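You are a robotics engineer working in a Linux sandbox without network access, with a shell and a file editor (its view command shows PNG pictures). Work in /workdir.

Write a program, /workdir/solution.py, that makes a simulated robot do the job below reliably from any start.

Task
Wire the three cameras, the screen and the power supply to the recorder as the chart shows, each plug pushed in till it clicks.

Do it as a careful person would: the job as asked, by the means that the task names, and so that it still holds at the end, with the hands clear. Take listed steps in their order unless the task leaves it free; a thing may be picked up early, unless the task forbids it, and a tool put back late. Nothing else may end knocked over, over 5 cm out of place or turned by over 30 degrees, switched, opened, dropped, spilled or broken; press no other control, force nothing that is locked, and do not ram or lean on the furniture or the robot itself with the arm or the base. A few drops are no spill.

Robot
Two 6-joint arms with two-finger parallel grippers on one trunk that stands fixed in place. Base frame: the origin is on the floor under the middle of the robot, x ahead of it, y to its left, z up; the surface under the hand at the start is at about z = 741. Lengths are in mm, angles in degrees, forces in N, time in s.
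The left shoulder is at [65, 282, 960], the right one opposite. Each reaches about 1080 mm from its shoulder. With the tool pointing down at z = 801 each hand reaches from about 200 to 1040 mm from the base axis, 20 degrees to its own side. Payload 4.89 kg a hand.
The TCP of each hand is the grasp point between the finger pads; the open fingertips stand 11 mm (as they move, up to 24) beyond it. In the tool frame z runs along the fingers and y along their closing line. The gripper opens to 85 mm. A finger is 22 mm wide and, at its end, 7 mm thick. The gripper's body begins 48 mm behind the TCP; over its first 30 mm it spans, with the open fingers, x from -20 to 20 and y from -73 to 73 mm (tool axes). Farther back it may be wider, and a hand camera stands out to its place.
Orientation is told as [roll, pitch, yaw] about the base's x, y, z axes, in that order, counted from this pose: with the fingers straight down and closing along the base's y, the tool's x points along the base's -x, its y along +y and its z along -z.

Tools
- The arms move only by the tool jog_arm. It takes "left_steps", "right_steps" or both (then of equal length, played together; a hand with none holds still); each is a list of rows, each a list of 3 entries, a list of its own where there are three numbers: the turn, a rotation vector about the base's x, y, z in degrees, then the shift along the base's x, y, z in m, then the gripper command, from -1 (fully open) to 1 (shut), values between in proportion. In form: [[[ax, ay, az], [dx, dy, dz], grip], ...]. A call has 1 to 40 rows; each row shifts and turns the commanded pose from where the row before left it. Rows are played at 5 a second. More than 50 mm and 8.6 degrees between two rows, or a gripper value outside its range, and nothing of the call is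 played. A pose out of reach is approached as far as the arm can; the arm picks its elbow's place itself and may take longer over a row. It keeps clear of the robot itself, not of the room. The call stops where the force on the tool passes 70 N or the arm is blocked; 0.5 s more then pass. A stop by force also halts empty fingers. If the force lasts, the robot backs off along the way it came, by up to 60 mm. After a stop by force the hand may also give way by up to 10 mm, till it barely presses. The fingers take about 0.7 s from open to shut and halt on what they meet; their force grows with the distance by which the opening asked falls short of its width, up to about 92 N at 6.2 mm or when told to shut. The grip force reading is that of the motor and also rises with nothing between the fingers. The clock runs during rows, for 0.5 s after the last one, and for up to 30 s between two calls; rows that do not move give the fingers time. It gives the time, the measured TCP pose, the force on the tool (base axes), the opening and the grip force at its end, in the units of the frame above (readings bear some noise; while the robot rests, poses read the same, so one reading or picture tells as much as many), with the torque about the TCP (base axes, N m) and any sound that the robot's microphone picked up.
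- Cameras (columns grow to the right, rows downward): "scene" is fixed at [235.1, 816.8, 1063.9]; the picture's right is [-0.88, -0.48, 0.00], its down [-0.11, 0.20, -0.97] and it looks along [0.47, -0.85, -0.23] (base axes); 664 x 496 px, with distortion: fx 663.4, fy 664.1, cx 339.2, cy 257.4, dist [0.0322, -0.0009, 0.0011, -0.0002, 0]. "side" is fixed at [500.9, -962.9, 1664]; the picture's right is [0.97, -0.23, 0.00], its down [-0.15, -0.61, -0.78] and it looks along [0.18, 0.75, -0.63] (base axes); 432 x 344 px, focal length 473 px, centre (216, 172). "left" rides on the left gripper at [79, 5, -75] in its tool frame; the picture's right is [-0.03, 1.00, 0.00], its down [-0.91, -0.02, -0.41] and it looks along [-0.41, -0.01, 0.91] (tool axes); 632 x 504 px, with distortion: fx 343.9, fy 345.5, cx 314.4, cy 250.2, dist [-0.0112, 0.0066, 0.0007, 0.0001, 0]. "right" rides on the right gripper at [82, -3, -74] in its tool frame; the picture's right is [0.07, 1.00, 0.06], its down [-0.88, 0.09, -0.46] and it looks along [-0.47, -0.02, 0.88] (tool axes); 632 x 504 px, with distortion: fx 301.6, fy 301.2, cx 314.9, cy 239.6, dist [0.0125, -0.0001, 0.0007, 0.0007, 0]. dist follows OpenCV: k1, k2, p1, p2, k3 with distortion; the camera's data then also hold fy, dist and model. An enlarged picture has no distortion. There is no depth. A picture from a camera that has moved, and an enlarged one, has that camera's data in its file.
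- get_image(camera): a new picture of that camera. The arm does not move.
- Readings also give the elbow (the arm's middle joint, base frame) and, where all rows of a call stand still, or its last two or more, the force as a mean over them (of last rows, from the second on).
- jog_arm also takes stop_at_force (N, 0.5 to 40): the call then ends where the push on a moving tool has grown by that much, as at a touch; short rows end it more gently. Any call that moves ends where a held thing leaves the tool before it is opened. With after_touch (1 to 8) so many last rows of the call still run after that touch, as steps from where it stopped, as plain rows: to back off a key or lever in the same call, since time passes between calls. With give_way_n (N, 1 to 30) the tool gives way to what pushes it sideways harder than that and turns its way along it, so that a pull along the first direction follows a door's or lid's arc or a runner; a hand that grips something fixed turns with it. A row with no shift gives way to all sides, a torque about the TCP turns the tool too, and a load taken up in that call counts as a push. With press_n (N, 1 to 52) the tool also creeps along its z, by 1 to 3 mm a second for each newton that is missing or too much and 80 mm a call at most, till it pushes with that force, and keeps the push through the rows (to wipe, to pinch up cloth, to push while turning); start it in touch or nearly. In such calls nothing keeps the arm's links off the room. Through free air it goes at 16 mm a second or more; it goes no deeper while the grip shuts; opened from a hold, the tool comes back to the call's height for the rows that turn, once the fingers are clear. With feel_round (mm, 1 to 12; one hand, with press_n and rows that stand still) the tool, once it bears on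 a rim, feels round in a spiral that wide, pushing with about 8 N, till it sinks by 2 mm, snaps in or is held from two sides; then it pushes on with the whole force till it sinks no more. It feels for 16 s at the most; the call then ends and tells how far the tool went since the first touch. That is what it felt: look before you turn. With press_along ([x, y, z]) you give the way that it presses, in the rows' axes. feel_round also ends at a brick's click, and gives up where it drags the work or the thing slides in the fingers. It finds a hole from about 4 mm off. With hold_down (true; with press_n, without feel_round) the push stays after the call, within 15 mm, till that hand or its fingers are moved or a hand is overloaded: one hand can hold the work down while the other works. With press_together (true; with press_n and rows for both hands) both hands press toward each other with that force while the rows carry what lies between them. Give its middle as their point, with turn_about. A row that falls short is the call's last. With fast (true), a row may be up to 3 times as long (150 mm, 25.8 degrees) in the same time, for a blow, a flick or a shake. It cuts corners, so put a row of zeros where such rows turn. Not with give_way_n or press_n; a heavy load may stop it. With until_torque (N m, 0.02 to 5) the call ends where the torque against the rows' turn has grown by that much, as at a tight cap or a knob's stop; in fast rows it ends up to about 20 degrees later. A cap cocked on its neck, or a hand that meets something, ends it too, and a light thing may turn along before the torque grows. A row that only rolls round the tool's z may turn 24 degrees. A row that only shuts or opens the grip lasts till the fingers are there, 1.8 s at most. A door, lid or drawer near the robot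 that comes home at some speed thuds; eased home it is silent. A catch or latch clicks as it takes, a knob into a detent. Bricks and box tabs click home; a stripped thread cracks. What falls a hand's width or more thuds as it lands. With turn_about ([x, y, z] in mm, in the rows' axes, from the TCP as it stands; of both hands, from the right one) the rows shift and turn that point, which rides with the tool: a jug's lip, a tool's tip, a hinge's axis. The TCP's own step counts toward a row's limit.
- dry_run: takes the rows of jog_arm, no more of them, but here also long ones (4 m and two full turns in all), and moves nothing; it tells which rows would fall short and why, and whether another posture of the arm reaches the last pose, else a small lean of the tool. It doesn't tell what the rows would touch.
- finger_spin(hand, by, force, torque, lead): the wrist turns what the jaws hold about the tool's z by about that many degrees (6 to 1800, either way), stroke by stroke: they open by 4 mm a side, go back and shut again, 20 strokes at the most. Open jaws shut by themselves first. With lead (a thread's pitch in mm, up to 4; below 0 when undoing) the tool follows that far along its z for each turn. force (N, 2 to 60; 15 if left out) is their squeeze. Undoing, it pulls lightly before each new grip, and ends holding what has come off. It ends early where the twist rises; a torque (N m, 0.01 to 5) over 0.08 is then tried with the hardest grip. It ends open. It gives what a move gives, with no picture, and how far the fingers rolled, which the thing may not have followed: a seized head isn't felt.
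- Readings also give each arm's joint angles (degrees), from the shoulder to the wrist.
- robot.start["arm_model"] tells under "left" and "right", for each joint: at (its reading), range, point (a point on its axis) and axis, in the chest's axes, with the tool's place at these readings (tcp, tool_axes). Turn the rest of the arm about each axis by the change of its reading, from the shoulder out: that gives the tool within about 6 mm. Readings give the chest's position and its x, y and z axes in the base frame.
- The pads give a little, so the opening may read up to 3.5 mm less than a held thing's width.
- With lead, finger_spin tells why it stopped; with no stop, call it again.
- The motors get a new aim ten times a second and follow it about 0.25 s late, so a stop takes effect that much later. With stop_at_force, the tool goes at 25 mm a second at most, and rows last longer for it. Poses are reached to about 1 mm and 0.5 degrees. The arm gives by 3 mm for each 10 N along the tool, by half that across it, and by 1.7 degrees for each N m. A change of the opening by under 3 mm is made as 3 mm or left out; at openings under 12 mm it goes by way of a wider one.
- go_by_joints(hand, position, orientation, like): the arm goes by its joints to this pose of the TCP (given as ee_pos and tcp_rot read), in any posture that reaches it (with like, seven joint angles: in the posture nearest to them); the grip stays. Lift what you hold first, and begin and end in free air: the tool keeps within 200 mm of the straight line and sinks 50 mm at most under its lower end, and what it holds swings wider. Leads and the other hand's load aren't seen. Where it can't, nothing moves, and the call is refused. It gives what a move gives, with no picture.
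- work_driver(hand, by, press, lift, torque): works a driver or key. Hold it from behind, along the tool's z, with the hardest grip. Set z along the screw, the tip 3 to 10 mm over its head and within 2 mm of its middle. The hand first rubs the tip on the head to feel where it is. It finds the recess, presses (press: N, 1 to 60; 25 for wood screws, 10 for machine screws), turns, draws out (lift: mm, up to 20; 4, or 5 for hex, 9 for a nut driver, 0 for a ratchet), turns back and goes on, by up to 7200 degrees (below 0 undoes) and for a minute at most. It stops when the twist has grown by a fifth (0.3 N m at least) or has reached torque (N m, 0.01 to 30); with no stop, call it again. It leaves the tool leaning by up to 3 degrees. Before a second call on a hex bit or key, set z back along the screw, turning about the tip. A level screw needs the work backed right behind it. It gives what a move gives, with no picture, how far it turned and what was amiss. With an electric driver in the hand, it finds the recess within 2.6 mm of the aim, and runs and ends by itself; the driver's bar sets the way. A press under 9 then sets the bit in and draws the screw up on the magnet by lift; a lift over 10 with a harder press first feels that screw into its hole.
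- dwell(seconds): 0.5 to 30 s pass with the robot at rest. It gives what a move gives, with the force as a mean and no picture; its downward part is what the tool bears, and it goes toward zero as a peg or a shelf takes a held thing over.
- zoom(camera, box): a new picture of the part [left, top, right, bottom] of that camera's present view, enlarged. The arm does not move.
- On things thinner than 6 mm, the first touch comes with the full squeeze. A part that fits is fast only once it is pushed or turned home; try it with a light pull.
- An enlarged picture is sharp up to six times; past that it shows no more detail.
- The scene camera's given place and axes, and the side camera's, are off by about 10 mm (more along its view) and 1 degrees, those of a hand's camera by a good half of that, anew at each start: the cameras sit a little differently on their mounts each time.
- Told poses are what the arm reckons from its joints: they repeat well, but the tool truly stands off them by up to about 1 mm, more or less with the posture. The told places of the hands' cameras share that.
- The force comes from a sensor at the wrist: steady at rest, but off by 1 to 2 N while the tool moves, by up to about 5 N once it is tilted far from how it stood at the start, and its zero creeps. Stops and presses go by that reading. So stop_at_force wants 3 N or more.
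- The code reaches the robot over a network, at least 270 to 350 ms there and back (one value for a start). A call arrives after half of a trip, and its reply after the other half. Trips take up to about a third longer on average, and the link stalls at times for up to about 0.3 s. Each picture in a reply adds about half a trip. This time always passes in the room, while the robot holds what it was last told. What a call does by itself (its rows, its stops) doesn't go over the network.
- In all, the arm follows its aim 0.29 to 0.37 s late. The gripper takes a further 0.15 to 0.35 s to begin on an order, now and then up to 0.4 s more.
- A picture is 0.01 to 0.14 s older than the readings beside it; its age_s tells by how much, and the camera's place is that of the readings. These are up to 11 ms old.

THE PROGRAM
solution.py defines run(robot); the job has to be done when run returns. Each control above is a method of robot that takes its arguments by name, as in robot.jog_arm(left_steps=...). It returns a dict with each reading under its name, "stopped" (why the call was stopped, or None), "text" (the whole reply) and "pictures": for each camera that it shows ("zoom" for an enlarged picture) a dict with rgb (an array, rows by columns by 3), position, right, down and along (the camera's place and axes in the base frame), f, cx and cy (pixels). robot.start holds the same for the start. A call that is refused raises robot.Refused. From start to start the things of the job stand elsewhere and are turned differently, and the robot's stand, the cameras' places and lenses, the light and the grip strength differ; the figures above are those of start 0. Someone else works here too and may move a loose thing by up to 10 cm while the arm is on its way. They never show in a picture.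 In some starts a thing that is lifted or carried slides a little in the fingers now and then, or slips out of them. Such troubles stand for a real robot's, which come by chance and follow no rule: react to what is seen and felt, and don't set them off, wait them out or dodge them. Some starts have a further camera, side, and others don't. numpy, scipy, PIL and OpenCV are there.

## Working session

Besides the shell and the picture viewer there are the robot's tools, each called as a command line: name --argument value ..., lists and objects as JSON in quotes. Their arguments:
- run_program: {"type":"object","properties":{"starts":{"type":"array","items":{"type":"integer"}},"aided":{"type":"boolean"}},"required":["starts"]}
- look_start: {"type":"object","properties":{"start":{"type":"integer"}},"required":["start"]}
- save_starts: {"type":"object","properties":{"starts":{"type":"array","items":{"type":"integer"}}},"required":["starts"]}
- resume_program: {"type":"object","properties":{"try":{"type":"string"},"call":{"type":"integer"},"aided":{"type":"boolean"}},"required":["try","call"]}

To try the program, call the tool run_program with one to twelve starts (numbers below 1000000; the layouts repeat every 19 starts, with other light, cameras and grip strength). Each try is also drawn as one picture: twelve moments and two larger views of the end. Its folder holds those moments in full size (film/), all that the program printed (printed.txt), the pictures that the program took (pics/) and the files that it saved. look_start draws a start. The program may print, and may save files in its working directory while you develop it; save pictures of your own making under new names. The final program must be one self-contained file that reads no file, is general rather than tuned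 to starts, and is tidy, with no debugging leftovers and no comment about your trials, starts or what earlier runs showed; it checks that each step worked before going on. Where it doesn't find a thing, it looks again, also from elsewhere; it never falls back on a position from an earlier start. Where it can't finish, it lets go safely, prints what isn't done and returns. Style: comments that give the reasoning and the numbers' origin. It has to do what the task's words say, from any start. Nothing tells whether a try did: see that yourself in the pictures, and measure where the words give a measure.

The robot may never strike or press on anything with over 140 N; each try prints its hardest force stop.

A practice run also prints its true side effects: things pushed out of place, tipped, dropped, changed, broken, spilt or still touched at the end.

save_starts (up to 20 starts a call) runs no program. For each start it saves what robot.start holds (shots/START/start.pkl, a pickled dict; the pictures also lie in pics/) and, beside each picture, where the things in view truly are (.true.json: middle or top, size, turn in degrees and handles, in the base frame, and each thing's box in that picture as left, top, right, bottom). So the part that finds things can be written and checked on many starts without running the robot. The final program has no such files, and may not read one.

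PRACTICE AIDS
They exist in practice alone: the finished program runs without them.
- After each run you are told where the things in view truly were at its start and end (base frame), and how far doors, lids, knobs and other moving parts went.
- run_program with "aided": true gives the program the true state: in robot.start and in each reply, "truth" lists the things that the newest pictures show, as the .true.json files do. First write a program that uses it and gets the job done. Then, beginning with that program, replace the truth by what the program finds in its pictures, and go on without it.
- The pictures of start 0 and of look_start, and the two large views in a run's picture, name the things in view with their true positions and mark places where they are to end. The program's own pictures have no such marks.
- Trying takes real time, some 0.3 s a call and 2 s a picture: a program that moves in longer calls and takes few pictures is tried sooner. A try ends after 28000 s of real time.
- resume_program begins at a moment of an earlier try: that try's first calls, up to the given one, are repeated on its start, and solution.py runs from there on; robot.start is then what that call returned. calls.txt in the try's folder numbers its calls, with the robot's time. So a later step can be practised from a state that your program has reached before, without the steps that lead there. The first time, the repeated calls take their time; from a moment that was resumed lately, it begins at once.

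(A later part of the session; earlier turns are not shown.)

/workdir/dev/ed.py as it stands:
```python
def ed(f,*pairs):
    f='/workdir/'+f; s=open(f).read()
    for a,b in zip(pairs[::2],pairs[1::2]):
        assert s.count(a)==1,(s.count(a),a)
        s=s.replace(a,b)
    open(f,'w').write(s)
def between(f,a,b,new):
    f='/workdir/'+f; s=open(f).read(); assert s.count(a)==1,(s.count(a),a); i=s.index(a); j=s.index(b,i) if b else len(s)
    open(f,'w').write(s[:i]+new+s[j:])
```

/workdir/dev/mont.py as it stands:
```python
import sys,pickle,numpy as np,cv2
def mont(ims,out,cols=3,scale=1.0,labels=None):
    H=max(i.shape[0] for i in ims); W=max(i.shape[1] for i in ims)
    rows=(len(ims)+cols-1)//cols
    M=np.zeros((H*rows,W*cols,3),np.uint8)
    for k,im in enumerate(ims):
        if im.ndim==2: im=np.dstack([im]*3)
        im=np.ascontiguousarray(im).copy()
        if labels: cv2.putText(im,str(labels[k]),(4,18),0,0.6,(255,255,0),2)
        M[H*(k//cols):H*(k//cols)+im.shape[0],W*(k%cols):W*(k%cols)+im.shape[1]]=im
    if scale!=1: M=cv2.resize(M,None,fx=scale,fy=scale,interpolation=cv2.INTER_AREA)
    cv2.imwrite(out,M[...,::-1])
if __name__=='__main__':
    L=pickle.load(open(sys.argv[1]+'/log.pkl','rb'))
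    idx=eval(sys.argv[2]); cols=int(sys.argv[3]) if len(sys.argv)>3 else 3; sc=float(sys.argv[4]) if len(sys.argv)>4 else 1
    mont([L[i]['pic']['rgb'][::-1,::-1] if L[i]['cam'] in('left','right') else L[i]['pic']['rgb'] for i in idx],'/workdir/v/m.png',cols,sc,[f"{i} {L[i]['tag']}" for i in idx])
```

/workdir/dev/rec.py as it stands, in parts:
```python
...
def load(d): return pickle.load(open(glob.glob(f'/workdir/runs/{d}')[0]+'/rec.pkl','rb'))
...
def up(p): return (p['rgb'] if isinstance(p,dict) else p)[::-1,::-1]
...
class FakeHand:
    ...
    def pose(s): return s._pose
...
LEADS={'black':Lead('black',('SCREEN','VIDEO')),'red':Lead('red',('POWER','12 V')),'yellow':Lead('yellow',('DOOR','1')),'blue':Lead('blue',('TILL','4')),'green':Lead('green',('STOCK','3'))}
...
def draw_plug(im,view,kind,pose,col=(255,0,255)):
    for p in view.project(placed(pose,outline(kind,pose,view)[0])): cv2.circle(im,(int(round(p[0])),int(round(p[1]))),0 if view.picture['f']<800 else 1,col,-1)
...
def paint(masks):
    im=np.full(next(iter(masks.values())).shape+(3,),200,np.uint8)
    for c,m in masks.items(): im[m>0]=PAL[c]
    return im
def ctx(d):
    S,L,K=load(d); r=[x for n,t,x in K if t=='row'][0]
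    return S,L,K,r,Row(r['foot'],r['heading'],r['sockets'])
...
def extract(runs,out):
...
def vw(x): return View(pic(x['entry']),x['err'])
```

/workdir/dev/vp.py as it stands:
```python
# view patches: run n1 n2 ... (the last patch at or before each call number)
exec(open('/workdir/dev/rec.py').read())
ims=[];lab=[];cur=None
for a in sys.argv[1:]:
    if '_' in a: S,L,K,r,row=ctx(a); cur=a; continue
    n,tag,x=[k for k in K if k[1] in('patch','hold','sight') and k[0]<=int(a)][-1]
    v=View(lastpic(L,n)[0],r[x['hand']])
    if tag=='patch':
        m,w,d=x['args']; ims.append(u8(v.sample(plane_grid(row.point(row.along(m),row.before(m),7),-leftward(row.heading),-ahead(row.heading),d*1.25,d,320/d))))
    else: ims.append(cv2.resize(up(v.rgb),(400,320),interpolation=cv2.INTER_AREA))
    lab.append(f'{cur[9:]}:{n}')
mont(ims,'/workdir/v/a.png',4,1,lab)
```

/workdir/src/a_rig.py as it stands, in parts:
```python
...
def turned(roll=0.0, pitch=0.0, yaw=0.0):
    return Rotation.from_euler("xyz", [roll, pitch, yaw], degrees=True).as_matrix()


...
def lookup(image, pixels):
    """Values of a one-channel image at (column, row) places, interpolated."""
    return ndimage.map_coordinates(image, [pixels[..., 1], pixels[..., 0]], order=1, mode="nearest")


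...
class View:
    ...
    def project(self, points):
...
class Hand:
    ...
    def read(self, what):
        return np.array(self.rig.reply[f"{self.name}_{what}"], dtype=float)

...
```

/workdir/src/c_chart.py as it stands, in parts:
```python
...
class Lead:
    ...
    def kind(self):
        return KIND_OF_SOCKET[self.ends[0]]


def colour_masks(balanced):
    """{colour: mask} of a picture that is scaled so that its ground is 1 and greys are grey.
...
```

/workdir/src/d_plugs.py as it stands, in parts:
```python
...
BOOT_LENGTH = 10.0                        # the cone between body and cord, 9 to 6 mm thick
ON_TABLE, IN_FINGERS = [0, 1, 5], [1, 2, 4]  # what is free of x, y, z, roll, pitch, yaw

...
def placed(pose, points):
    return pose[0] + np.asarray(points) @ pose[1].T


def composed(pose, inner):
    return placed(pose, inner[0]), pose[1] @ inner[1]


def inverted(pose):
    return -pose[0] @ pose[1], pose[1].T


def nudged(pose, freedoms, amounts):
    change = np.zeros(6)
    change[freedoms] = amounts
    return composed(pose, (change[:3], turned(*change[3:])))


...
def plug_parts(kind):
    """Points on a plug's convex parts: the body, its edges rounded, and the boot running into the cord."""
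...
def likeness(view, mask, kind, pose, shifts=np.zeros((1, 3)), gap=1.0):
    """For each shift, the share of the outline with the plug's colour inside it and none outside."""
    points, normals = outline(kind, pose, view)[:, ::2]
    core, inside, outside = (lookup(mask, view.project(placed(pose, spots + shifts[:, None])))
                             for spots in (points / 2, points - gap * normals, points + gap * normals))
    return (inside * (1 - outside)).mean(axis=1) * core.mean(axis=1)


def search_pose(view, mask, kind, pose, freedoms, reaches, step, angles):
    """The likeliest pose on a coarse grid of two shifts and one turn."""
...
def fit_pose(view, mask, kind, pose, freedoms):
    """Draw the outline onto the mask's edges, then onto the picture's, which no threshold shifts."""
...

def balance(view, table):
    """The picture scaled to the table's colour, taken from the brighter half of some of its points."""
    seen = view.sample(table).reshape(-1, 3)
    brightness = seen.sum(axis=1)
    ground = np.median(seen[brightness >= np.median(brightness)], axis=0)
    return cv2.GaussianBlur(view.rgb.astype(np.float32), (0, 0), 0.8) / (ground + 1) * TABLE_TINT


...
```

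View /workdir/v/a.png

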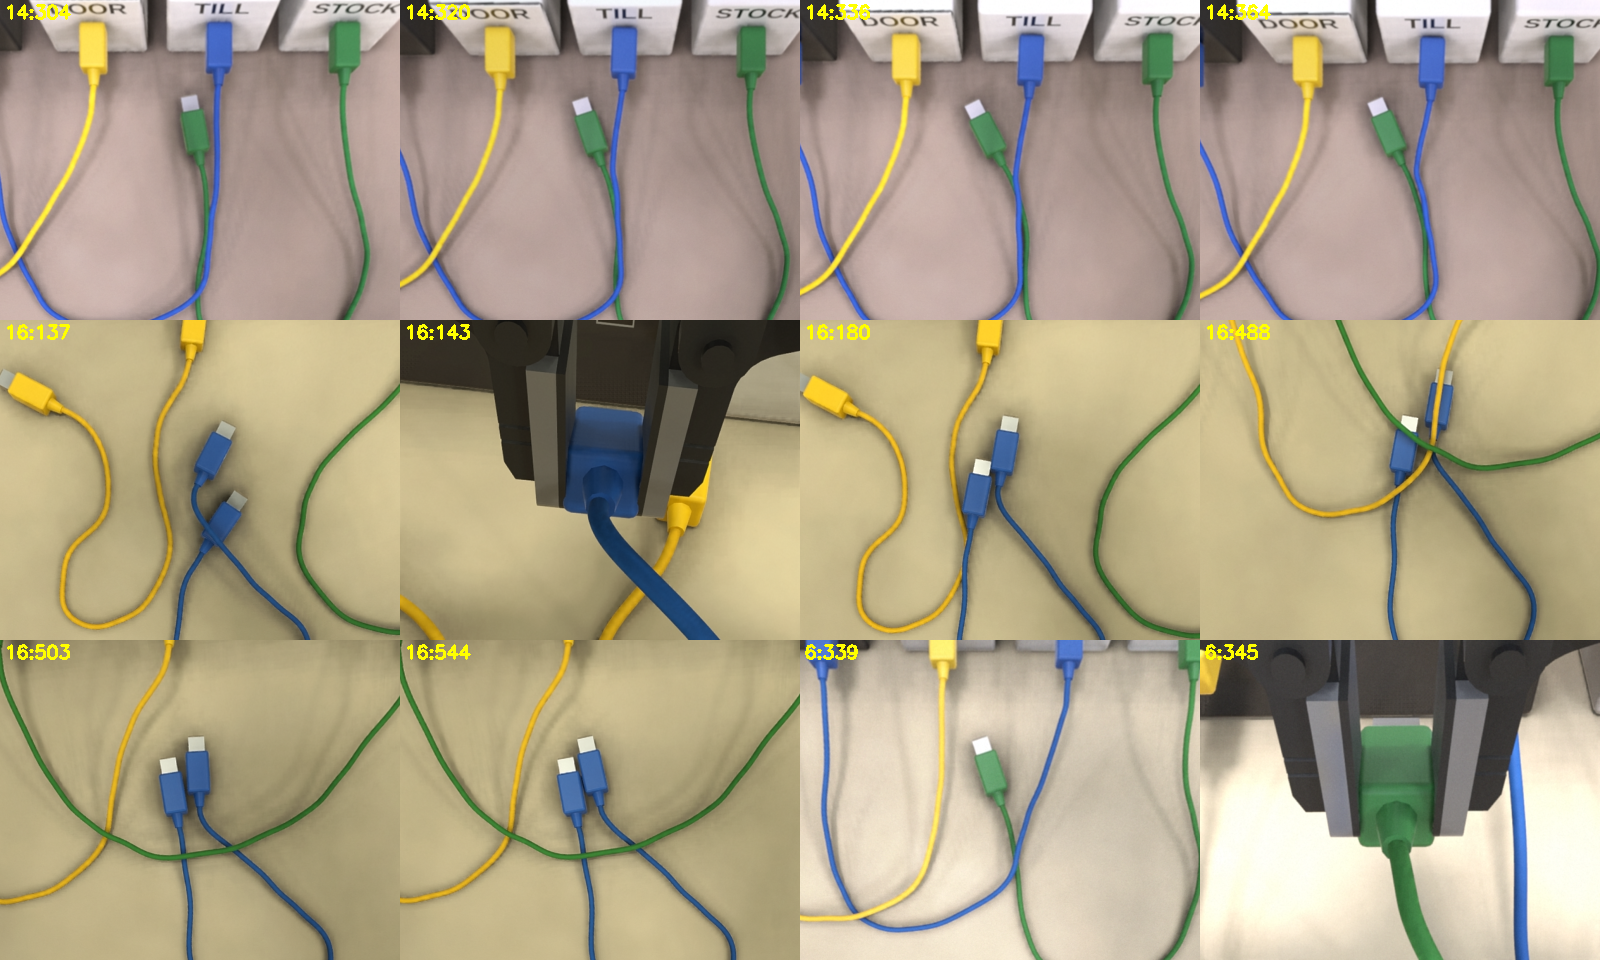

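```bash
cd /workdir && f(){ awk -v a=$2 -v b=$3 '{n=substr($1,2,length($1)-2)+0; if(n>=a&&n<=b) print}' runs/$1/notes2.txt | grep -v "\] plug" | sed "s/   jog [0-9.]* (//; s/'//g; s/, /,/g" | cut -c1-${4:-150}; }; f 010_start6 349 364 260; echo; f 010_start16 149 161 | grep -v push; echo; f 010_start14 321 328; echo; f 010_start16 504 511;  grep -h pushed runs/010_start16/notes.txt runs/010_start6/notes.txt | cut -c1-70
```

```text
[349]r,[759.3,-15.5,795.4],[0.0,-20.2,-1.5],F,[0.1,-0.3,-0.5],w,16.8) []
[349] stage [-2.7 -0.4 -0.1]
[350]r,[762.6,-14.7,796.4],[-0.2,-19.9,-1.4],F,[-1.6,-0.8,2.8],w,16.8) [stopped in row 4 (right hand): guard]
[350] entered [0.5 0.4 0.7] [-1.8 -1.1  3.2]
[351]r,[770.6,-14.4,799.7],[-0.5,-18.9,-2.2],F,[-0.3,0.3,-0.3],w,16.8) [the right tool went since the first touch: [8.3,0.2,3.2],stopped in row 1 (right hand): it sank and bears again,or is held from two sides]
[351] felt [8.1 0.3 3.3] [-0.5  0.   0.1]
[351] push 8.1 0 0
[352]r,[770.7,-14.3,799.9],[-0.6,-18.6,-2.2],F,[-8.1,-0.9,0.8],w,16.8) []
[352] push 8.1 8 0
[353]r,[770.8,-14.3,800.0],[-0.6,-18.4,-2.2],F,[-12.4,-1.6,1.2],w,16.8) []
[353] push 8.2 13 0
[354]r,[771.0,-14.3,800.1],[-0.5,-18.2,-2.2],F,[-18.7,-3.5,2.2],w,16.8) []
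[354] push 8.3 19 0
[355]r,[771.8,-14.4,799.9],[-0.3,-18.0,-2.3],F,[-23.9,-2.7,2.3],w,16.8) []
[355] push 9.0 24 0
[356]r,[772.3,-14.4,799.8],[-0.4,-18.0,-2.2],F,[-26.9,-2.3,1.6],w,16.8) []
[356] push 9.5 27 0
[357]r,[772.6,-14.6,800.0],[-0.6,-17.9,-2.0],F,[-32.2,-2.9,3.2],w,16.8) []
[357] push 9.8 32 0
[358]r,[772.8,-14.6,800.0],[-0.9,-17.7,-1.9],F,[-37.1,-4.2,3.8],w,16.8) []
[358] push 9.9 37 0
[359]r,[773.0,-14.6,800.0],[-1.0,-17.6,-1.8],F,[-46.0,-5.3,5.7],w,16.8) []
[359] push 10.1 46 0
[360]r,[773.1,-14.6,800.0],[-1.0,-17.4,-1.8],F,[-49.7,-5.1,4.0],w,16.8) []
[360] push 10.1 50 0
[361]r,[773.2,-14.7,800.1],[-1.0,-17.1,-1.8],F,[-55.5,-4.7,4.7],w,16.8) []
[361] push 10.1 56 0
[361] pushed [10.1  0.   2.5] [-55.7  -5.    5.1] click 0
[362]r,[774.5,-15.0,799.2],[-0.5,-18.5,-1.8],F,[2.1,3.9,-4.6],w,16.8) [heard: snap]
[363]r,[774.6,-15.0,799.3],[-0.5,-18.5,-1.8],F,[0.2,-0.1,-0.6],w,23.3) []
[364]r,[769.1,-16.6,830.7],[-0.5,-18.6,-2.2],F,[0.3,0.0,-0.8],w,23.5) []

[149]r,[722.0,-114.6,798.2],[-0.1,-23.6,-4.6],F,[-3.9,-0.3,2.0],w,16.7) []
[150]r,[722.1,-114.6,798.3],[-0.1,-23.5,-4.5],F,[-7.4,0.2,1.9],w,16.7) []
[151]r,[722.8,-114.5,798.5],[-0.1,-23.4,-4.5],F,[-11.0,1.4,2.0],w,16.7) []
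[152]r,[722.9,-114.5,798.7],[-0.1,-23.2,-4.6],F,[-17.3,0.3,3.8],w,16.7) []
[153]r,[724.4,-114.6,798.6],[-0.1,-23.2,-4.6],F,[-17.8,-0.5,3.7],w,16.7) []
[154]r,[724.5,-114.6,798.7],[-0.1,-23.0,-4.6],F,[-24.2,0.7,4.5],w,16.7) []
[155]r,[724.7,-114.6,798.8],[-0.1,-22.7,-4.6],F,[-28.3,0.0,2.9],w,16.7) []
[156]r,[724.8,-114.6,798.9],[-0.1,-22.5,-4.6],F,[-34.6,0.2,4.3],w,16.7) []
[157]r,[725.1,-114.7,798.9],[-0.1,-22.4,-4.6],F,[-41.9,-0.6,3.6],w,16.7) []
[158]r,[725.8,-114.6,798.6],[-0.4,-22.3,-4.4],F,[-46.0,0.6,7.0],w,16.7) []
[159]r,[726.8,-114.6,798.4],[-0.4,-22.2,-4.4],F,[-49.1,0.4,4.7],w,16.7) []
[160]r,[727.0,-114.5,798.4],[-0.6,-22.0,-4.3],F,[-55.3,-0.7,5.1],w,16.7) []
[161]r,[726.7,-114.8,797.8],[-0.3,-23.1,-4.3],F,[-3.3,1.6,-3.6],w,17.3) []

[321] draw right grip [-41.   0.  17.] by [-30.  30.   0.] -19
[322]r,[623.7,-351.9,825.6],[0.2,0.0,7.5],F,[-1.1,-0.1,0.5],w,16.8) []
[323]r,[623.9,-351.9,764.5],[0.2,0.0,7.5],F,[-1.0,0.2,0.0],w,16.8) []
[324]r,[624.1,-351.9,764.5],[0.2,0.0,7.5],F,[-1.2,0.4,-0.4],w,12.5) [stopped in row 1 (right hand): the held thing left the tool]
[324] cord width 12.5 0.0
[325]r,[620.8,-343.9,789.8],[0.2,-0.7,2.3],F,[4.5,-1.9,0.5],w,3.1) [stopped in row 4 (right hand): guard]
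[326]r,[622.6,-346.0,774.5],[0.0,-0.7,2.5],F,[3.1,-1.7,1.3],w,3.1) [stopped in row 6 (right hand): guard]
[327]r,[622.8,-345.6,776.4],[0.0,-0.6,2.6],F,[1.9,-1.1,0.9],w,3.1) []
[328]r,[621.5,-345.6,775.5],[0.0,-0.7,2.6],F,[-0.7,0.7,0.2],w,14.4) []

[504] draw right grip [-40.  -5.  17.] by [  0. -40.   0.] -3
[505]r,[588.8,-214.0,826.5],[0.1,-0.3,28.7],F,[-0.5,-0.1,0.2],w,16.3) []
[506]r,[589.1,-213.8,765.8],[0.1,-0.3,28.6],F,[-0.6,-0.2,1.1],w,16.7) []
[507]r,[589.1,-213.8,765.0],[0.2,-0.3,28.7],F,[-0.2,-0.2,0.2],w,2.7) [stopped in row 1 (right hand): the held thing left the tool]
[507] cord width 2.7 19.6
[508]r,[588.9,-213.7,773.7],[0.1,-0.3,28.7],F,[-0.2,0.0,0.2],w,3.1) [stopped in row 1 (right hand): the held thing left the tool]
[509]r,[588.7,-213.5,765.8],[0.2,-0.3,28.7],F,[0.1,0.2,0.6],w,3.7) []
[510]r,[588.7,-213.5,765.8],[0.2,-0.3,28.7],F,[-0.4,-0.1,0.5],w,14.3) []
[511]r,[584.0,-213.3,826.1],[0.2,-0.3,28.7],F,[-0.5,-0.1,0.0],w,14.3) []
[160] pushed [11.6  0.9  0.3] [-55.6   0.2   6.1] click 0
[234] pushed [12.7  0.6 -0.1] [-22.7   0.9   1.2] click 1
[263] pushed [12.1  0.4  0.2] [-28.9   0.3   4.7] click 1
[291] pushed [12.3  0.5 -0.2] [-23.1   2.    2.7] click 1
[320] pushed [13.3  0.5 -0.5] [-28.7  -0.7   3.5] click 1
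[348] pushed [ 8.8  0.6 -0.9] [-26.7   4.7   4.9] click 1
[375] pushed [ 9.6  0.5 -0. ] [-23.9   5.1   3.4] click 1
[402] pushed [10.   0.6  0.2] [-23.6   3.4   4. ] click 1
[429] pushed [9.5 0.6 0.2] [-24.3   4.9   3.8] click 1
[593] pushed [12.5  0.6 -0.1] [-29.3   2.2   4.3] click 1
[622] pushed [12.6  0.7  0.1] [-24.8   1.6   3.5] click 1
[165] pushed [13.6  0.5 -0.2] [-25.7   0.5   3.7] click 1
[194] pushed [12.8  0.5  0.3] [-29.9  -2.4   3. ] click 1
[243] pushed [14.2 -0.1 -0.7] [-29.7   3.5   1.5] click 1
[285] pushed [12.8  0.5  0.2] [-28.2  -1.9   4.1] click 1
[314] pushed [12.9  0.3 -0.7] [-26.5  -0.5   4.8] click 1
[361] pushed [10.1  0.   2.5] [-55.7  -5.    5.1] click 0
[389] pushed [8.9 0.6 0.1] [-27.3   2.9   4.7] click 1
[416] pushed [9.4 0.4 0.3] [-25.1   2.6   3. ] click 1
[443] pushed [ 9.8  0.6 -0.2] [-24.2   0.7   1.9] click 1
[471] pushed [10.3  0.5 -0.2] [-23.9   3.1   2.9] click 1
```

```bash
cd /workdir && cat > dev/tq.py <<'E'
exec(open('/workdir/dev/rec.py').read())
def show(run,a,b):
    S,L,K,r,row=ctx(run); R=turned(yaw=row.heading)
    for n in range(a,b+1):
        name,kw,c=L[n-1]
        if name!='jog_arm': continue
        h=[k[:-6] for k in kw if k.endswith('_steps')][0]
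        p=np.array(c[h+'_ee_pos']); F=np.array(c[h+'_wrist_force']); T=np.array(c[h+'_ft_torque'])
        if n==a: F0,T0=F,T
        s=min(row.sockets.values(),key=lambda s:np.linalg.norm(s-p))
        M=(T-T0)+np.cross((p-s)/1000,F-F0)
        print(n,((p-s)@R).round(1),c[h+'_tcp_rot'],((F-F0)@R).round(),'M',(M@R).round(2),'snap' if 'snap' in c['text'] else '')
    print()
if __name__=='__main__':
    A=sys.argv[1:]
    for i in range(0,len(A),3): show(A[i],int(A[i+1]),int(A[i+2]))
E
python dev/tq.py 010_start6 348 362 010_start16 146 161 010_start9 170 181; grep -c "left the tool" runs/010_start*/notes.txt; grep -h "left the tool" runs/010_start*/notes.txt | cut -c1-160
```

```text
348 [-49.8   0.3  19.8] [0.0, -20.2, -1.5] [0. 0. 0.] M [0. 0. 0.] 
349 [-42.8  -0.4  20. ] [0.0, -20.2, -1.5] [-0. -0.  0.] M [0.05 0.   0.02] 
350 [-39.5   0.5  21. ] [-0.2, -19.9, -1.4] [-2. -1.  3.] M [ 0.09 -0.04  0.05] 
351 [-31.5   1.   24.3] [-0.5, -18.9, -2.2] [-1.  0.  0.] M [ 0.06 -0.07 -0.03] 
352 [-31.4   1.1  24.5] [-0.6, -18.6, -2.2] [-8. -1.  1.] M [ 0.1  -0.15 -0.  ] 
353 [-31.3   1.1  24.6] [-0.6, -18.4, -2.2] [-13.  -2.   2.] M [ 0.09 -0.13 -0.02] 
354 [-31.1   1.1  24.7] [-0.5, -18.2, -2.2] [-19.  -4.   3.] M [ 0.49 -0.27  0.05] 
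355 [-30.3   1.1  24.5] [-0.3, -18.0, -2.3] [-24.  -3.   3.] M [ 0.5  -0.36  0.02] 
356 [-29.8   1.1  24.4] [-0.4, -18.0, -2.2] [-27.  -3.   2.] M [-0.02 -0.29  0.06] 
357 [-29.5   0.9  24.6] [-0.6, -17.9, -2.0] [-32.  -4.   4.] M [-0.07 -0.33  0.05] 
358 [-29.3   0.9  24.6] [-0.9, -17.7, -1.9] [-37.  -5.   4.] M [ 0.34 -0.76  0.09] 
359 [-29.1   0.9  24.6] [-1.0, -17.6, -1.8] [-46.  -7.   6.] M [ 0.24 -0.77  0.14] 
360 [-29.    0.9  24.6] [-1.0, -17.4, -1.8] [-50.  -7.   5.] M [ 0.23 -0.92  0.11] 
361 [-28.9   0.8  24.7] [-1.0, -17.1, -1.8] [-56.  -6.   5.] M [ 0.19 -0.9   0.1 ] 
362 [-27.6   0.5  23.8] [-0.5, -18.5, -1.8] [ 2.  4. -4.] M [-0.05  0.01  0.03] snap

146 [-49.7   0.2  17.5] [-0.1, -23.6, -4.6] [0. 0. 0.] M [0. 0. 0.] 
147 [-43.4   0.6  17.3] [-0.1, -23.6, -4.6] [-0.  1. -0.] M [-0.08 -0.01 -0.07] 
148 [-36.1   0.6  18.5] [-0.1, -23.7, -4.5] [-5.  1.  4.] M [-0.07 -0.04 -0.05] 
149 [-33.    0.8  18.4] [-0.1, -23.6, -4.6] [-5.  0.  3.] M [-0.1  -0.07 -0.07] 
150 [-32.9   0.8  18.5] [-0.1, -23.5, -4.5] [-8.  1.  3.] M [-0.12 -0.08 -0.08] 
151 [-32.2   0.9  18.7] [-0.1, -23.4, -4.5] [-12.   1.   3.] M [-0.14 -0.16 -0.13] 
152 [-32.1   0.9  18.9] [-0.1, -23.2, -4.6] [-18.  -0.   5.] M [-0.06 -0.14 -0.09] 
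153 [-30.6   0.9  18.8] [-0.1, -23.2, -4.6] [-18.  -1.   5.] M [ 0.04 -0.18 -0.04] 
154 [-30.5   1.   18.9] [-0.1, -23.0, -4.6] [-25.  -0.   6.] M [-0.02 -0.24 -0.12] 
155 [-30.3   1.   19. ] [-0.1, -22.7, -4.6] [-29.  -1.   4.] M [ 0.02 -0.28 -0.09] 
156 [-30.2   1.   19.1] [-0.1, -22.5, -4.6] [-35.  -2.   5.] M [ 0.08 -0.24 -0.09] 
157 [-29.9   0.9  19.1] [-0.1, -22.4, -4.6] [-42.  -3.   5.] M [ 0.46 -0.41  0.11] 
158 [-29.2   1.1  18.8] [-0.4, -22.3, -4.4] [-47.  -2.   8.] M [-0.6  -0.46 -0.07] 
159 [-28.2   1.1  18.6] [-0.4, -22.2, -4.4] [-50.  -3.   6.] M [-0.67 -0.45 -0.13] 
160 [-28.    1.2  18.6] [-0.6, -22.0, -4.3] [-56.  -4.   6.] M [-0.49 -0.46 -0.29] 
161 [-28.3   0.9  18. ] [-0.3, -23.1, -4.3] [-4.  2. -3.] M [-0.09  0.01 -0.02] 

170 [-51.1  -0.2  17.6] [0.2, -21.7, -3.4] [0. 0. 0.] M [0. 0. 0.] 
171 [-43.6   0.3  18.7] [0.2, -21.7, -3.4] [0. 0. 0.] M [-0.02  0.03 -0.  ] 
172 [-35.8  -0.3  18.3] [0.2, -21.6, -3.4] [-3.  1.  0.] M [-0.06  0.02 -0.02] 
173 [-33.6  -0.3  18. ] [0.2, -21.5, -3.4] [-3.  0. -0.] M [0.   0.03 0.02] 
174 [-32.7  -0.1  18.2] [0.2, -21.4, -3.4] [-5.  0.  0.] M [-0.01  0.03  0.01] 
175 [-31.6  -0.   18.3] [0.1, -21.4, -3.5] [-8. -1.  2.] M [-0.05  0.05 -0.04] 
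176 [-30.1  -0.1  18.4] [0.2, -21.3, -3.4] [-9. -0.  1.] M [-0.02  0.01 -0.01] 
177 [-27.2   0.1  18.2] [0.0, -21.6, -3.4] [-8.  0.  2.] M [-0.04  0.05 -0.02] snap
178 [-27.    0.2  18.3] [-0.1, -21.4, -3.5] [-13.  -0.   2.] M [-0.05 -0.05 -0.12] 
179 [-26.9   0.4  18.4] [-0.2, -21.3, -3.7] [-21.  -2.   3.] M [-0.06 -0.1  -0.2 ] 
180 [-26.9   0.4  18.4] [-0.2, -21.2, -3.6] [-25.  -3.   3.] M [-0.04 -0.22 -0.16] 
181 [-27.1   0.2  18.1] [0.0, -21.8, -3.5] [-0.  1. -1.] M [-0.05  0.07 -0.09] 

runs/010_start14/notes.txt:2
runs/010_start16/notes.txt:4
runs/010_start2/notes.txt:0
runs/010_start4/notes.txt:0
runs/010_start6/notes.txt:2
runs/010_start9/notes.txt:0
[265]   jog 341.5 ('r', [642.4, -403.0, 765.3], [0.2, 0.1, -10.8], 'F', [-0.5, 0.3, 0.2], 'w', 12.1) ['stopped in row 1 (right hand): the held thing left the to
[324]   jog 446.3 ('r', [624.1, -351.9, 764.5], [0.2, 0.0, 7.5], 'F', [-1.2, 0.4, -0.4], 'w', 12.5) ['stopped in row 1 (right hand): the held thing left the too
[507]   jog 763.4 ('r', [589.1, -213.8, 765.0], [0.2, -0.3, 28.7], 'F', [-0.2, -0.2, 0.2], 'w', 2.7) ['stopped in row 1 (right hand): the held thing left the to
[508]   jog 764.6 ('r', [588.9, -213.7, 773.7], [0.1, -0.3, 28.7], 'F', [-0.2, 0.0, 0.2], 'w', 3.1) ['stopped in row 1 (right hand): the held thing left the too
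[548]   jog 820.6 ('r', [589.5, -214.3, 764.5], [0.0, 0.2, 34.5], 'F', [-0.6, 0.7, 0.3], 'w', 3.7) ['stopped in row 1 (right hand): the held thing left the tool
[549]   jog 821.7 ('r', [589.4, -214.6, 773.3], [0.0, 0.1, 34.5], 'F', [-0.3, 0.2, 0.2], 'w', 3.7) ['stopped in row 1 (right hand): the held thing left the tool
[209]   jog 243.4 ('l', [704.0, 69.6, 760.6], [-0.2, -0.1, -8.7], 'F', [-0.4, 0.7, 0.7], 'w', 3.1) ['stopped in row 1 (left hand): the held thing left the tool'
[328]   jog 462.0 ('r', [674.5, -229.6, 760.8], [0.1, -0.3, 3.4], 'F', [0.1, 0.4, 0.1], 'w', 3.6) ['stopped in row 1 (right hand): the held thing left the tool'
```

```bash
cd /workdir && grep -h "hold" runs/010_start*/notes.txt | awk '{print $3, $5}' | sort | awk '{printf "%s/%s ", $1, $2}'; echo; grep -B2 -A6 "hidden nan" runs/010_start14/notes.txt | cut -c1-170; n=$(grep "hidden nan" runs/010_start14/notes.txt | sed 's/\[\([0-9]*\)\].*/\1/'); python dev/vp.py 010_start14 $((n-5)) $n $((n+2))
```

```text
0.44/0.0 0.48/0.0 0.48/0.0 0.49/0.0 0.5/0.0 0.5/0.07 0.51/0.0 0.53/0.0 0.54/0.0 0.55/0.0 0.6/0.1 0.6/0.5 0.61/0.0 0.63/0.0 0.68/0.0 0.72/0.0 0.72/0.0 0.73/0.0 0.74/0.91 0.76/0.0 0.76/nan 0.77/0.0 0.8/0.0 0.81/0.0 0.81/0.37 0.83/0.0 0.85/0.0 0.86/0.0 0.86/0.0 0.86/0.43 0.86/0.5 0.87/0.57 0.88/0.0 0.88/0.0 0.88/0.0 0.88/0.57 0.89/0.38 0.89/0.43 0.89/0.43 0.89/0.45 0.89/0.46 0.89/0.52 0.89/0.57 0.89/0.57 0.89/0.57 0.89/0.57 0.9/0.0 0.91/0.0 0.91/0.0 0.91/0.37 0.92/0.0 0.92/0.0 0.93/0.0 0.93/0.43 0.94/0.0 0.94/0.0 0.94/0.0 0.94/0.0 0.94/0.0 0.95/0.0 0.95/0.0 0.95/0.0 0.95/0.0 0.96/0.0 0.96/0.0 0.96/0.0 0.96/0.0 0.96/0.0 0.96/0.0 0.96/0.0 0.96/0.0 0.96/0.0 0.97/0.0 0.97/0.44 0.98/0.0 
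[144] == blue 4 right [ 639. -210.  748.] -55 off [0.4, -0.9, -0.3, 0.0, 0.0, 0.5] crowd 0 clear True
[148] width 16.8 short [-1.2 -0.3  0. ]
[150] hold 0.76 hidden nan [ 2.3 -0.6 -4.1] -22.0 expected [-0.4, -0.2, -0.5, -15.0, 15.0, 0.7] fit [0.1, -0.8, -4.4, 7.0, 15.0, 0.6]
[152] sight 4 [-0.02 -0.17 -0.19]
[154] stage [-2.9 -0.2 -0. ]
[155] entered [3.9 0.3 0.1] [-5.4  0.6  0.2]
[163] pushed [13.3  0.3 -0.1] [-25.6   2.    2. ] click 1
[173] == blue TILL right [ 611. -318.  748.] -26 off [0.3, -0.3, -0.3, 0.0, 0.0, 0.3] crowd 0 clear True
[177] width 17.2 short [-0.2 -0.9 -1.2]
```

View /workdir/v/a.png

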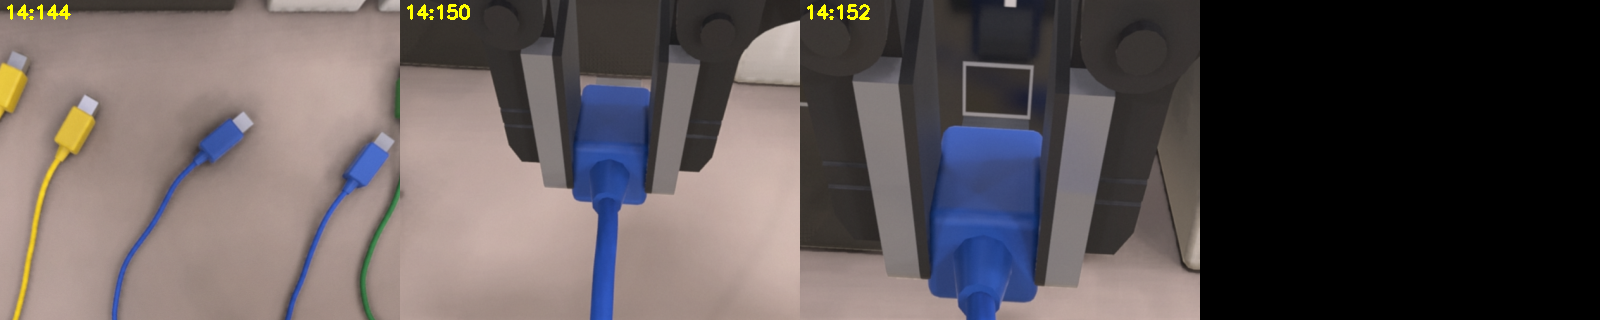

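```bash
cd /workdir && cat > dev/h1.py <<'E'
exec(open('/workdir/dev/rec.py').read())
if not os.path.exists('/workdir/v/D10.pkl'): extract([f'010_start{s}' for s in (2,4,6,9,14,16)],'/workdir/v/D10.pkl')
D=pickle.load(open('/workdir/v/D10.pkl','rb'))
ims=[];lab=[]
for x in D:
    if x['tag']!='hold' or (x['run'],x['n']) not in [('010_start14',150),('010_start6',345),('010_start16',143)]: continue
    lead=LEADS[x['colour']]; view=vw(x); expected=composed(x['pose'],x['held'])
    below = placed(expected, [list(product(range(-36, -21, 2), range(-20, 21, 2), [-18]))])
    masks = colour_masks(balance(view, below)); seen = view, np.float32(masks[lead.colour]), lead.kind
    s=search_pose(*seen, expected, IN_FINGERS, (0, 9), 1.0, range(-30, 31, 3)); f=fit_pose(*seen,s,IN_FINGERS); g=fit_pose(*seen,expected,IN_FINGERS)
    print([(round(float(likeness(*seen,p)[0]),2),composed(inverted(expected),p)[0].round(1),round(-np.degrees(np.arcsin(composed(inverted(expected),p)[1][2,0])),1)) for p in (expected,s,f,g)])
    im=paint(masks); draw_plug(im,view,lead.kind,f); draw_plug(im,view,lead.kind,g,(255,128,0)); ims.append(cv2.resize(up(im),(480,380))); lab.append(str(x['n']))
mont(ims,'/workdir/v/a.png',3,1,lab)
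E
python dev/h1.py; cat src/c_chart.py | sed -n 1,45p
```

```text
[(0.92, array([0., 0., 0.]), 0.0), (0.95, array([0., 0., 0.]), 3.0), (0.6, array([ 0. , -1.4,  0.3]), 0.1), (0.62, array([-0. , -1.3,  0.3]), 0.2)]
[(0.74, array([0., 0., 0.]), -0.0), (0.75, array([ 3.5,  0. , -6.1]), -30.0), (0.76, array([ 2.3, -0.6, -4.1]), -22.0), (0.96, array([-0. , -0.9,  0.3]), 0.9)]
[(0.6, array([0., 0., 0.]), -0.0), (0.85, array([ 0.1, -0. ,  1. ]), 6.0), (0.96, array([ 0.1, -0.8,  1.4]), 3.5), (0.96, array([ 0. , -0.8,  1.5]), 3.6)]


# ---------------------------------------------------------------- the chart

# For each colour: its hue, the hue's spread, and the saturation of an even mix with the table's tan.
COLOURS = {"red": (0, 22, 0.38), "yellow": (53, 22, 0.42), "green": (128, 36, 0.24), "blue": (220, 26, 0.27)}
CHART_NAMES = {"SCREEN": "SCREEN", "POWER": "POWER", "VIDEO": "VIDEO", "12 V": "12 V",
               **{f"{label} CAMERA": label for label in ("DOOR", "TILL", "STOCK")},
               **{f"INPUT {label}": label for label in "1234"}}


@dataclass(frozen=True)
class Lead:
    colour: str
    ends: tuple  # the labels of its two sockets

    @property
    def kind(self):
        return KIND_OF_SOCKET[self.ends[0]]


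def colour_masks(balanced):
    """{colour: mask} of a picture that is scaled so that its ground is 1 and greys are grey.

    Shadows on the table share the yellow lead's hue but are duller; the black lead has 0.4 of
    the table's brightness and none of its tan.
    """
    hue, saturation, value = cv2.split(cv2.cvtColor(balanced.astype(np.float32), cv2.COLOR_RGB2HSV))
    masks = {colour: (np.abs(wrapped(hue - middle)) < spread) & (saturation > least) & (saturation * value > 0.11)
             for colour, (middle, spread, least) in COLOURS.items()}
    masks["yellow"] &= saturation * value > 0.36
    masks["black"] = (value < 0.56) & (saturation * value < 0.09)
    return masks


def chart_grid(row, middle, width, height, scale):
    """A grid on the chart, which leans back by about 30 degrees."""
    return plane_grid(middle, -leftward(row.heading), turned(pitch=30, yaw=row.heading) @ -UP, width, height, scale)


def chart_bars(view, grid):
    """(colour, left end, right end) of the bars, about 150 by 6 mm, that stand for the leads."""
    rgb = view.sample(grid)
    paper = cv2.medianBlur(rgb.astype(np.uint8), 61) + 1.0
    for colour, mask in colour_masks(cv2.blur(rgb / paper, (5, 1))).items():
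```

View /workdir/v/a.png

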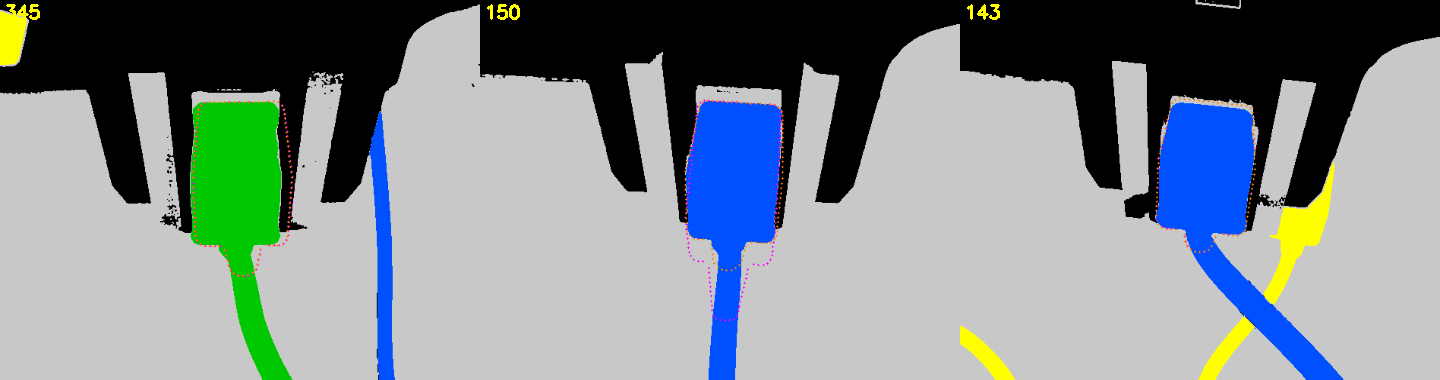

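```bash
cd /workdir && ls -la v/*.pkl; cat > dev/h2.py <<'E'
exec(open('/workdir/dev/rec.py').read())
from multiprocessing import Pool
D=[x for f in sys.argv[1:] for x in pickle.load(open(f,'rb')) if x['tag']=='hold']
def off(truth,lead,pose):
    T=[t for t in truth if t['name']==lead.colour+' plug']
    c = placed(pose, [(lead.kind.nose[0] - BOOT_LENGTH) / 2, 0, 0]); t=min(T,key=lambda t:np.linalg.norm(c-t['centre']))
    return round(((c-t['centre'])@pose[1])[2],1), round(-np.degrees(np.arcsin(pose[1][2,0]))-(90-t['tilt']),1)
def one(i):
    x=D[i]
    lead=LEADS[x['colour']]; view=vw(x); expected=composed(x['pose'],x['held'])
    below = placed(expected, [list(product(range(-36, -21, 2), range(-20, 21, 2), [-18]))])
    masks = colour_masks(balance(view, below)); seen = view, np.float32(masks[lead.colour]), lead.kind
    s=search_pose(*seen, expected, IN_FINGERS, (1, 9), 1.0, range(-30, 31, 3))
    out=[]
    for p in (s,fit_pose(*seen,s,IN_FINGERS),fit_pose(*seen,expected,IN_FINGERS)):
        out.append((round(float(likeness(*seen,p)[0]),2),)+off(x['entry'][2]['truth'],lead,p))
    return x['run'],x['n'],x['colour'],out
R=Pool(8).map(one,range(len(D)))
for r in R:
    if abs(r[3][1][2])>2.5 or abs(r[3][1][1])>1.3 or r[3][1][0]<r[3][0][0]-0.08: print(r)
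E=np.array([r[3][1] for r in R]); print(len(E),E.mean(0),E.std(0),E.min(0))
E
nproc; python dev/h2.py v/D10.pkl
```

```text
-rw-r--r-- 1 agent agent 180733686 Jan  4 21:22 v/D10.pkl
2
('010_start2', 324, 'black', [(0.76, -0.3, 3.1), (0.63, -0.1, -0.3), (0.63, -0.1, -0.3)])
('010_start2', 378, 'red', [(0.71, 5.2, 30.1), (0.51, 5.3, 28.3), (0.58, -0.7, 0.4)])
('010_start4', 520, 'black', [(0.57, 0.8, -0.2), (0.48, 0.4, 0.6), (0.48, 0.4, 0.6)])
('010_start6', 229, 'yellow', [(0.65, -4.4, -20.1), (0.65, -4.7, -36.3), (0.57, -2.0, -10.2)])
('010_start6', 345, 'green', [(0.95, -0.1, 3.0), (0.6, 0.2, 0.1), (0.62, 0.2, 0.2)])
('010_start9', 430, 'black', [(0.57, 1.4, -0.4), (0.56, 1.4, 0.6), (0.55, 1.4, 0.6)])
('010_start9', 616, 'red', [(0.89, 1.3, -0.0), (0.89, 0.4, 3.4), (0.6, 0.8, 11.1)])
('010_start9', 639, 'red', [(0.88, -0.5, 2.8), (0.86, 0.2, 3.1), (0.84, -0.5, 5.6)])
('010_start9', 686, 'red', [(0.89, -0.0, 2.8), (0.89, 0.1, 4.0), (0.88, 0.7, -0.1)])
('010_start9', 709, 'red', [(0.89, 1.1, 0.8), (0.89, -0.2, 5.5), (0.89, 0.6, 0.6)])
('010_start9', 813, 'red', [(0.88, -1.2, 2.3), (0.89, -0.6, 3.2), (0.89, -0.0, -0.9)])
('010_start9', 836, 'red', [(0.87, 0.3, 2.9), (0.89, 0.1, 3.6), (0.87, 0.7, -0.2)])
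('010_start9', 859, 'red', [(0.89, 0.1, 2.8), (0.87, -0.3, 3.5), (0.88, 0.3, -0.7)])
('010_start9', 938, 'red', [(0.89, -0.3, 2.7), (0.89, -0.6, 4.0), (0.89, 0.1, 0.0)])
('010_start14', 208, 'yellow', [(0.73, -0.6, 0.1), (0.6, 0.2, 0.0), (0.58, 0.2, -0.1)])
('010_start14', 282, 'green', [(0.97, -0.5, 2.8), (0.76, 0.0, 1.0), (0.83, 0.0, 1.0)])
('010_start14', 387, 'black', [(0.62, 0.9, 3.0), (0.44, 0.3, 0.2), (0.44, 0.3, 0.1)])
('010_start14', 469, 'red', [(0.85, 0.4, 2.9), (0.72, -0.2, -0.6), (0.69, -0.6, -2.6)])
('010_start14', 519, 'green', [(0.86, 1.1, -0.0), (0.77, 1.2, 1.6), (0.76, 1.2, 1.6)])
('010_start16', 250, 'yellow', [(0.95, 1.4, 2.7), (0.73, 1.3, 0.5), (0.72, 1.3, 0.5)])
('010_start16', 391, 'red', [(0.79, 2.8, 18.1), (0.74, 2.9, 16.0), (0.81, 0.1, 0.8)])
('010_start16', 609, 'blue', [(0.96, 1.0, 0.1), (0.87, 0.5, 0.6), (0.88, 0.5, 0.5)])
75 [0.82 0.15 0.82] [0.16 0.99 5.76] [  0.44  -4.7  -36.3 ]
```

```bash
cd /workdir && cat > dev/h1.py <<'E'
exec(open('/workdir/dev/rec.py').read())
D=pickle.load(open('/workdir/v/D10.pkl','rb'))
pickle.dump([x for x in D if x['tag']=='hold'],open('/workdir/v/H10.pkl','wb'))
ims=[];im2=[];lab=[]
for x in D:
    if x['tag']!='hold' or (x['run'],x['n']) not in [('010_start2',378),('010_start6',229),('010_start16',391),('010_start14',387)]: continue
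    lead=LEADS[x['colour']]; view=vw(x); expected=composed(x['pose'],x['held'])
    below = placed(expected, [list(product(range(-36, -21, 2), range(-20, 21, 2), [-18]))])
    masks = colour_masks(balance(view, below)); seen = view, np.float32(masks[lead.colour]), lead.kind
    im=paint(masks); draw_plug(im,view,lead.kind,expected); ims.append(cv2.resize(up(im),(380,300))); lab.append(str(x['n'])); im2.append(cv2.resize(up(view.rgb),(380,300)))
mont(ims+im2,'/workdir/v/a.png',4,1,lab+lab)
E
python dev/h1.py; grep -h -E "^\[378\] hold" runs/010_start2/notes.txt; grep -h -E "^\[229\] hold" runs/010_start6/notes.txt; grep -h -E "^\[391\] hold" runs/010_start16/notes.txt
```

```text
[378] hold 0.54 hidden 0.0 [-0.  -0.5 -0.5] 0.4 expected [0.8, -0.0, -0.2, -15.1, 15.0, 0.3] fit [0.7, -0.5, -0.7, -15.5, 15.0, 0.3]
[229] hold 0.81 hidden 0.37 [ 0.4 -0.9  1.7] 8.6 expected [-0.4, -0.4, -1.8, -14.9, 23.0, -0.6] fit [0.0, -1.3, -0.4, -23.5, 23.0, -0.6]
[391] hold 0.74 hidden 0.91 [1.  0.  2.9] 15.9 expected [-0.6, 0.0, 0.0, -15.1, 15.0, -0.3] fit [-0.4, 0.1, 2.9, -31.0, 15.0, -0.3]
```

View /workdir/v/a.png

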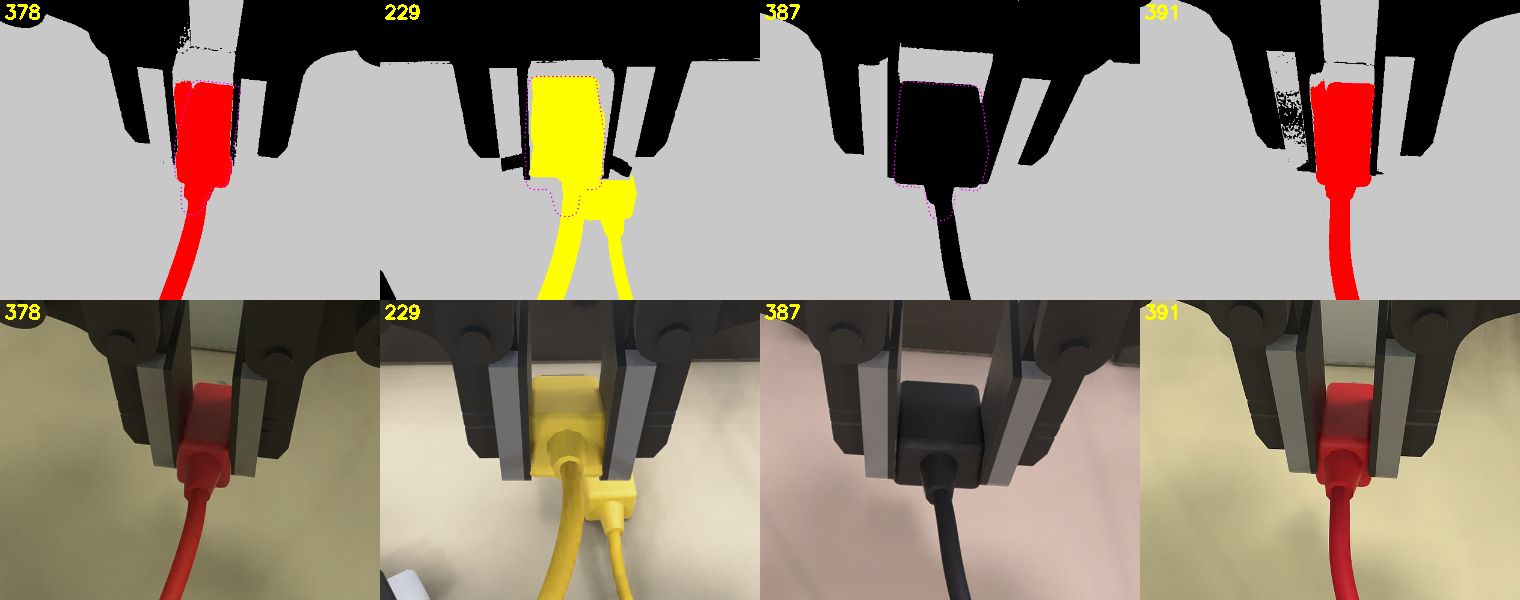

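```bash
cd /workdir && python - <<'E'
exec(open('dev/ed.py').read())
ed('src/d_plugs.py','''def balance(view, table):''','''def sag(view, mask, kind, pose):
    """By how much a plug that is seen from behind and above is higher and more nose down than a pose.

    Only its front and rear edges are used, as the pads at its sides mirror its colour.
    """
    eye = placed(inverted(pose), view.eye)

    def elevation(points):
        return np.arctan2(points[..., 2] - eye[2], points[..., 0] - eye[0]) * np.linalg.norm(eye)

    length, width, _ = kind.body
    steps, edges = np.arange(-4, 24, 0.1), []
    # Things of the same colour only lengthen the plug, and the boot hides most of the rear edge.
    for way, share in ((1, 30), (-1, 10)):
        lines = [[(way * length / 2, y, way * z) for z in steps] for y in np.linspace(-1, 1, 31) * (width / 2 - 1.5)]
        inside = ndimage.uniform_filter1d(lookup(mask, view.project(placed(pose, lines))), 15) > 0.5
        ends = steps[np.cumprod(inside[:, 1:], axis=1).sum(axis=1)]
        edges.append(elevation(way * np.array([length / 2, 0, np.percentile(ends, share)])))

    def misses(amounts):
        seen = elevation(placed(nudged((np.zeros(3), np.eye(3)), SAG, amounts), plug_parts(kind)[0]))
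        return seen.max() - edges[0], seen.min() - edges[1]

    return least_squares(misses, np.zeros(2), bounds=(-30, 30)).x


def balance(view, table):''',
'ON_TABLE, IN_FINGERS = [0, 1, 5], [1, 2, 4]','ON_TABLE, SAG = [0, 1, 5], [2, 4]       ')
E
cat > dev/h2.py <<'E'
exec(open('/workdir/dev/rec.py').read())
D=[x for f in sys.argv[1:] for x in pickle.load(open(f,'rb')) if x['tag']=='hold']
def off(truth,lead,pose):
    T=[t for t in truth if t['name']==lead.colour+' plug']
    c = placed(pose, [(lead.kind.nose[0] - BOOT_LENGTH) / 2, 0, 0]); t=min(T,key=lambda t:np.linalg.norm(c-t['centre']))
    return round(((c-t['centre'])@pose[1])[2],1), round(-np.degrees(np.arcsin(pose[1][2,0]))-(90-t['tilt']),1)
def one(i):
    x=D[i]
    lead=LEADS[x['colour']]; view=vw(x); expected=composed(x['pose'],x['held'])
    below = placed(expected, [list(product(range(-36, -21, 2), range(-20, 21, 2), [-18]))])
    masks = colour_masks(balance(view, below)); seen = view, np.float32(masks[lead.colour]), lead.kind
    s=sag(*seen,expected)
    return x['run'],x['n'],x['colour'],off(x['entry'][2]['truth'],lead,nudged(expected,SAG,s)),s
R=list(map(one,range(len(D))))
for r in R:
    if abs(r[3][1])>2.5 or abs(r[3][0])>1.3: print(r)
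for c in LEADS:
    E=np.array([r[3] for r in R if r[2]==c]); print(c,len(E),np.median(E,0),E.std(0))
E
python dev/h2.py v/H10.pkl
```

```text
('010_start9', 430, 'black', (1.5, 2.0), array([1.15, 2.44]))
('010_start9', 559, 'red', (-0.3, -4.0), array([ 5.13, 20.89]))
('010_start9', 616, 'red', (-0.4, -5.5), array([ 4.98, 21.5 ]))
('010_start9', 639, 'red', (-0.5, -5.3), array([ 4.88, 21.9 ]))
('010_start9', 663, 'red', (-1.1, -5.0), array([ 4.78, 22.3 ]))
('010_start9', 686, 'red', (-0.3, -3.7), array([ 4.48, 23.48]))
('010_start9', 709, 'red', (-0.7, -4.1), array([ 4.83, 22.09]))
('010_start9', 766, 'red', (-0.8, -4.6), array([ 4.73, 22.49]))
('010_start9', 789, 'red', (-0.9, -6.4), array([ 5.18, 20.69]))
('010_start9', 813, 'red', (-1.3, -5.4), array([ 4.78, 22.29]))
('010_start9', 836, 'red', (-0.7, -5.4), array([ 4.93, 21.7 ]))
('010_start9', 859, 'red', (-1.0, -4.9), array([ 4.78, 22.3 ]))
('010_start9', 914, 'red', (-1.0, -7.7), array([ 5.28, 20.28]))
('010_start9', 938, 'red', (-1.3, -5.0), array([ 4.78, 22.29]))
('010_start14', 414, 'black', (0.3, 3.9), array([-2.23, -4.13]))
black 12 [0.4 2. ] [0.54 0.56]
red 26 [-0.45 -1.85] [0.55 3.07]
yellow 12 [0.25 1.05] [0.35 0.46]
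blue 13 [0.  1.3] [0.32 0.49]
green 12 [0.25 1.35] [0.55 0.54]
```

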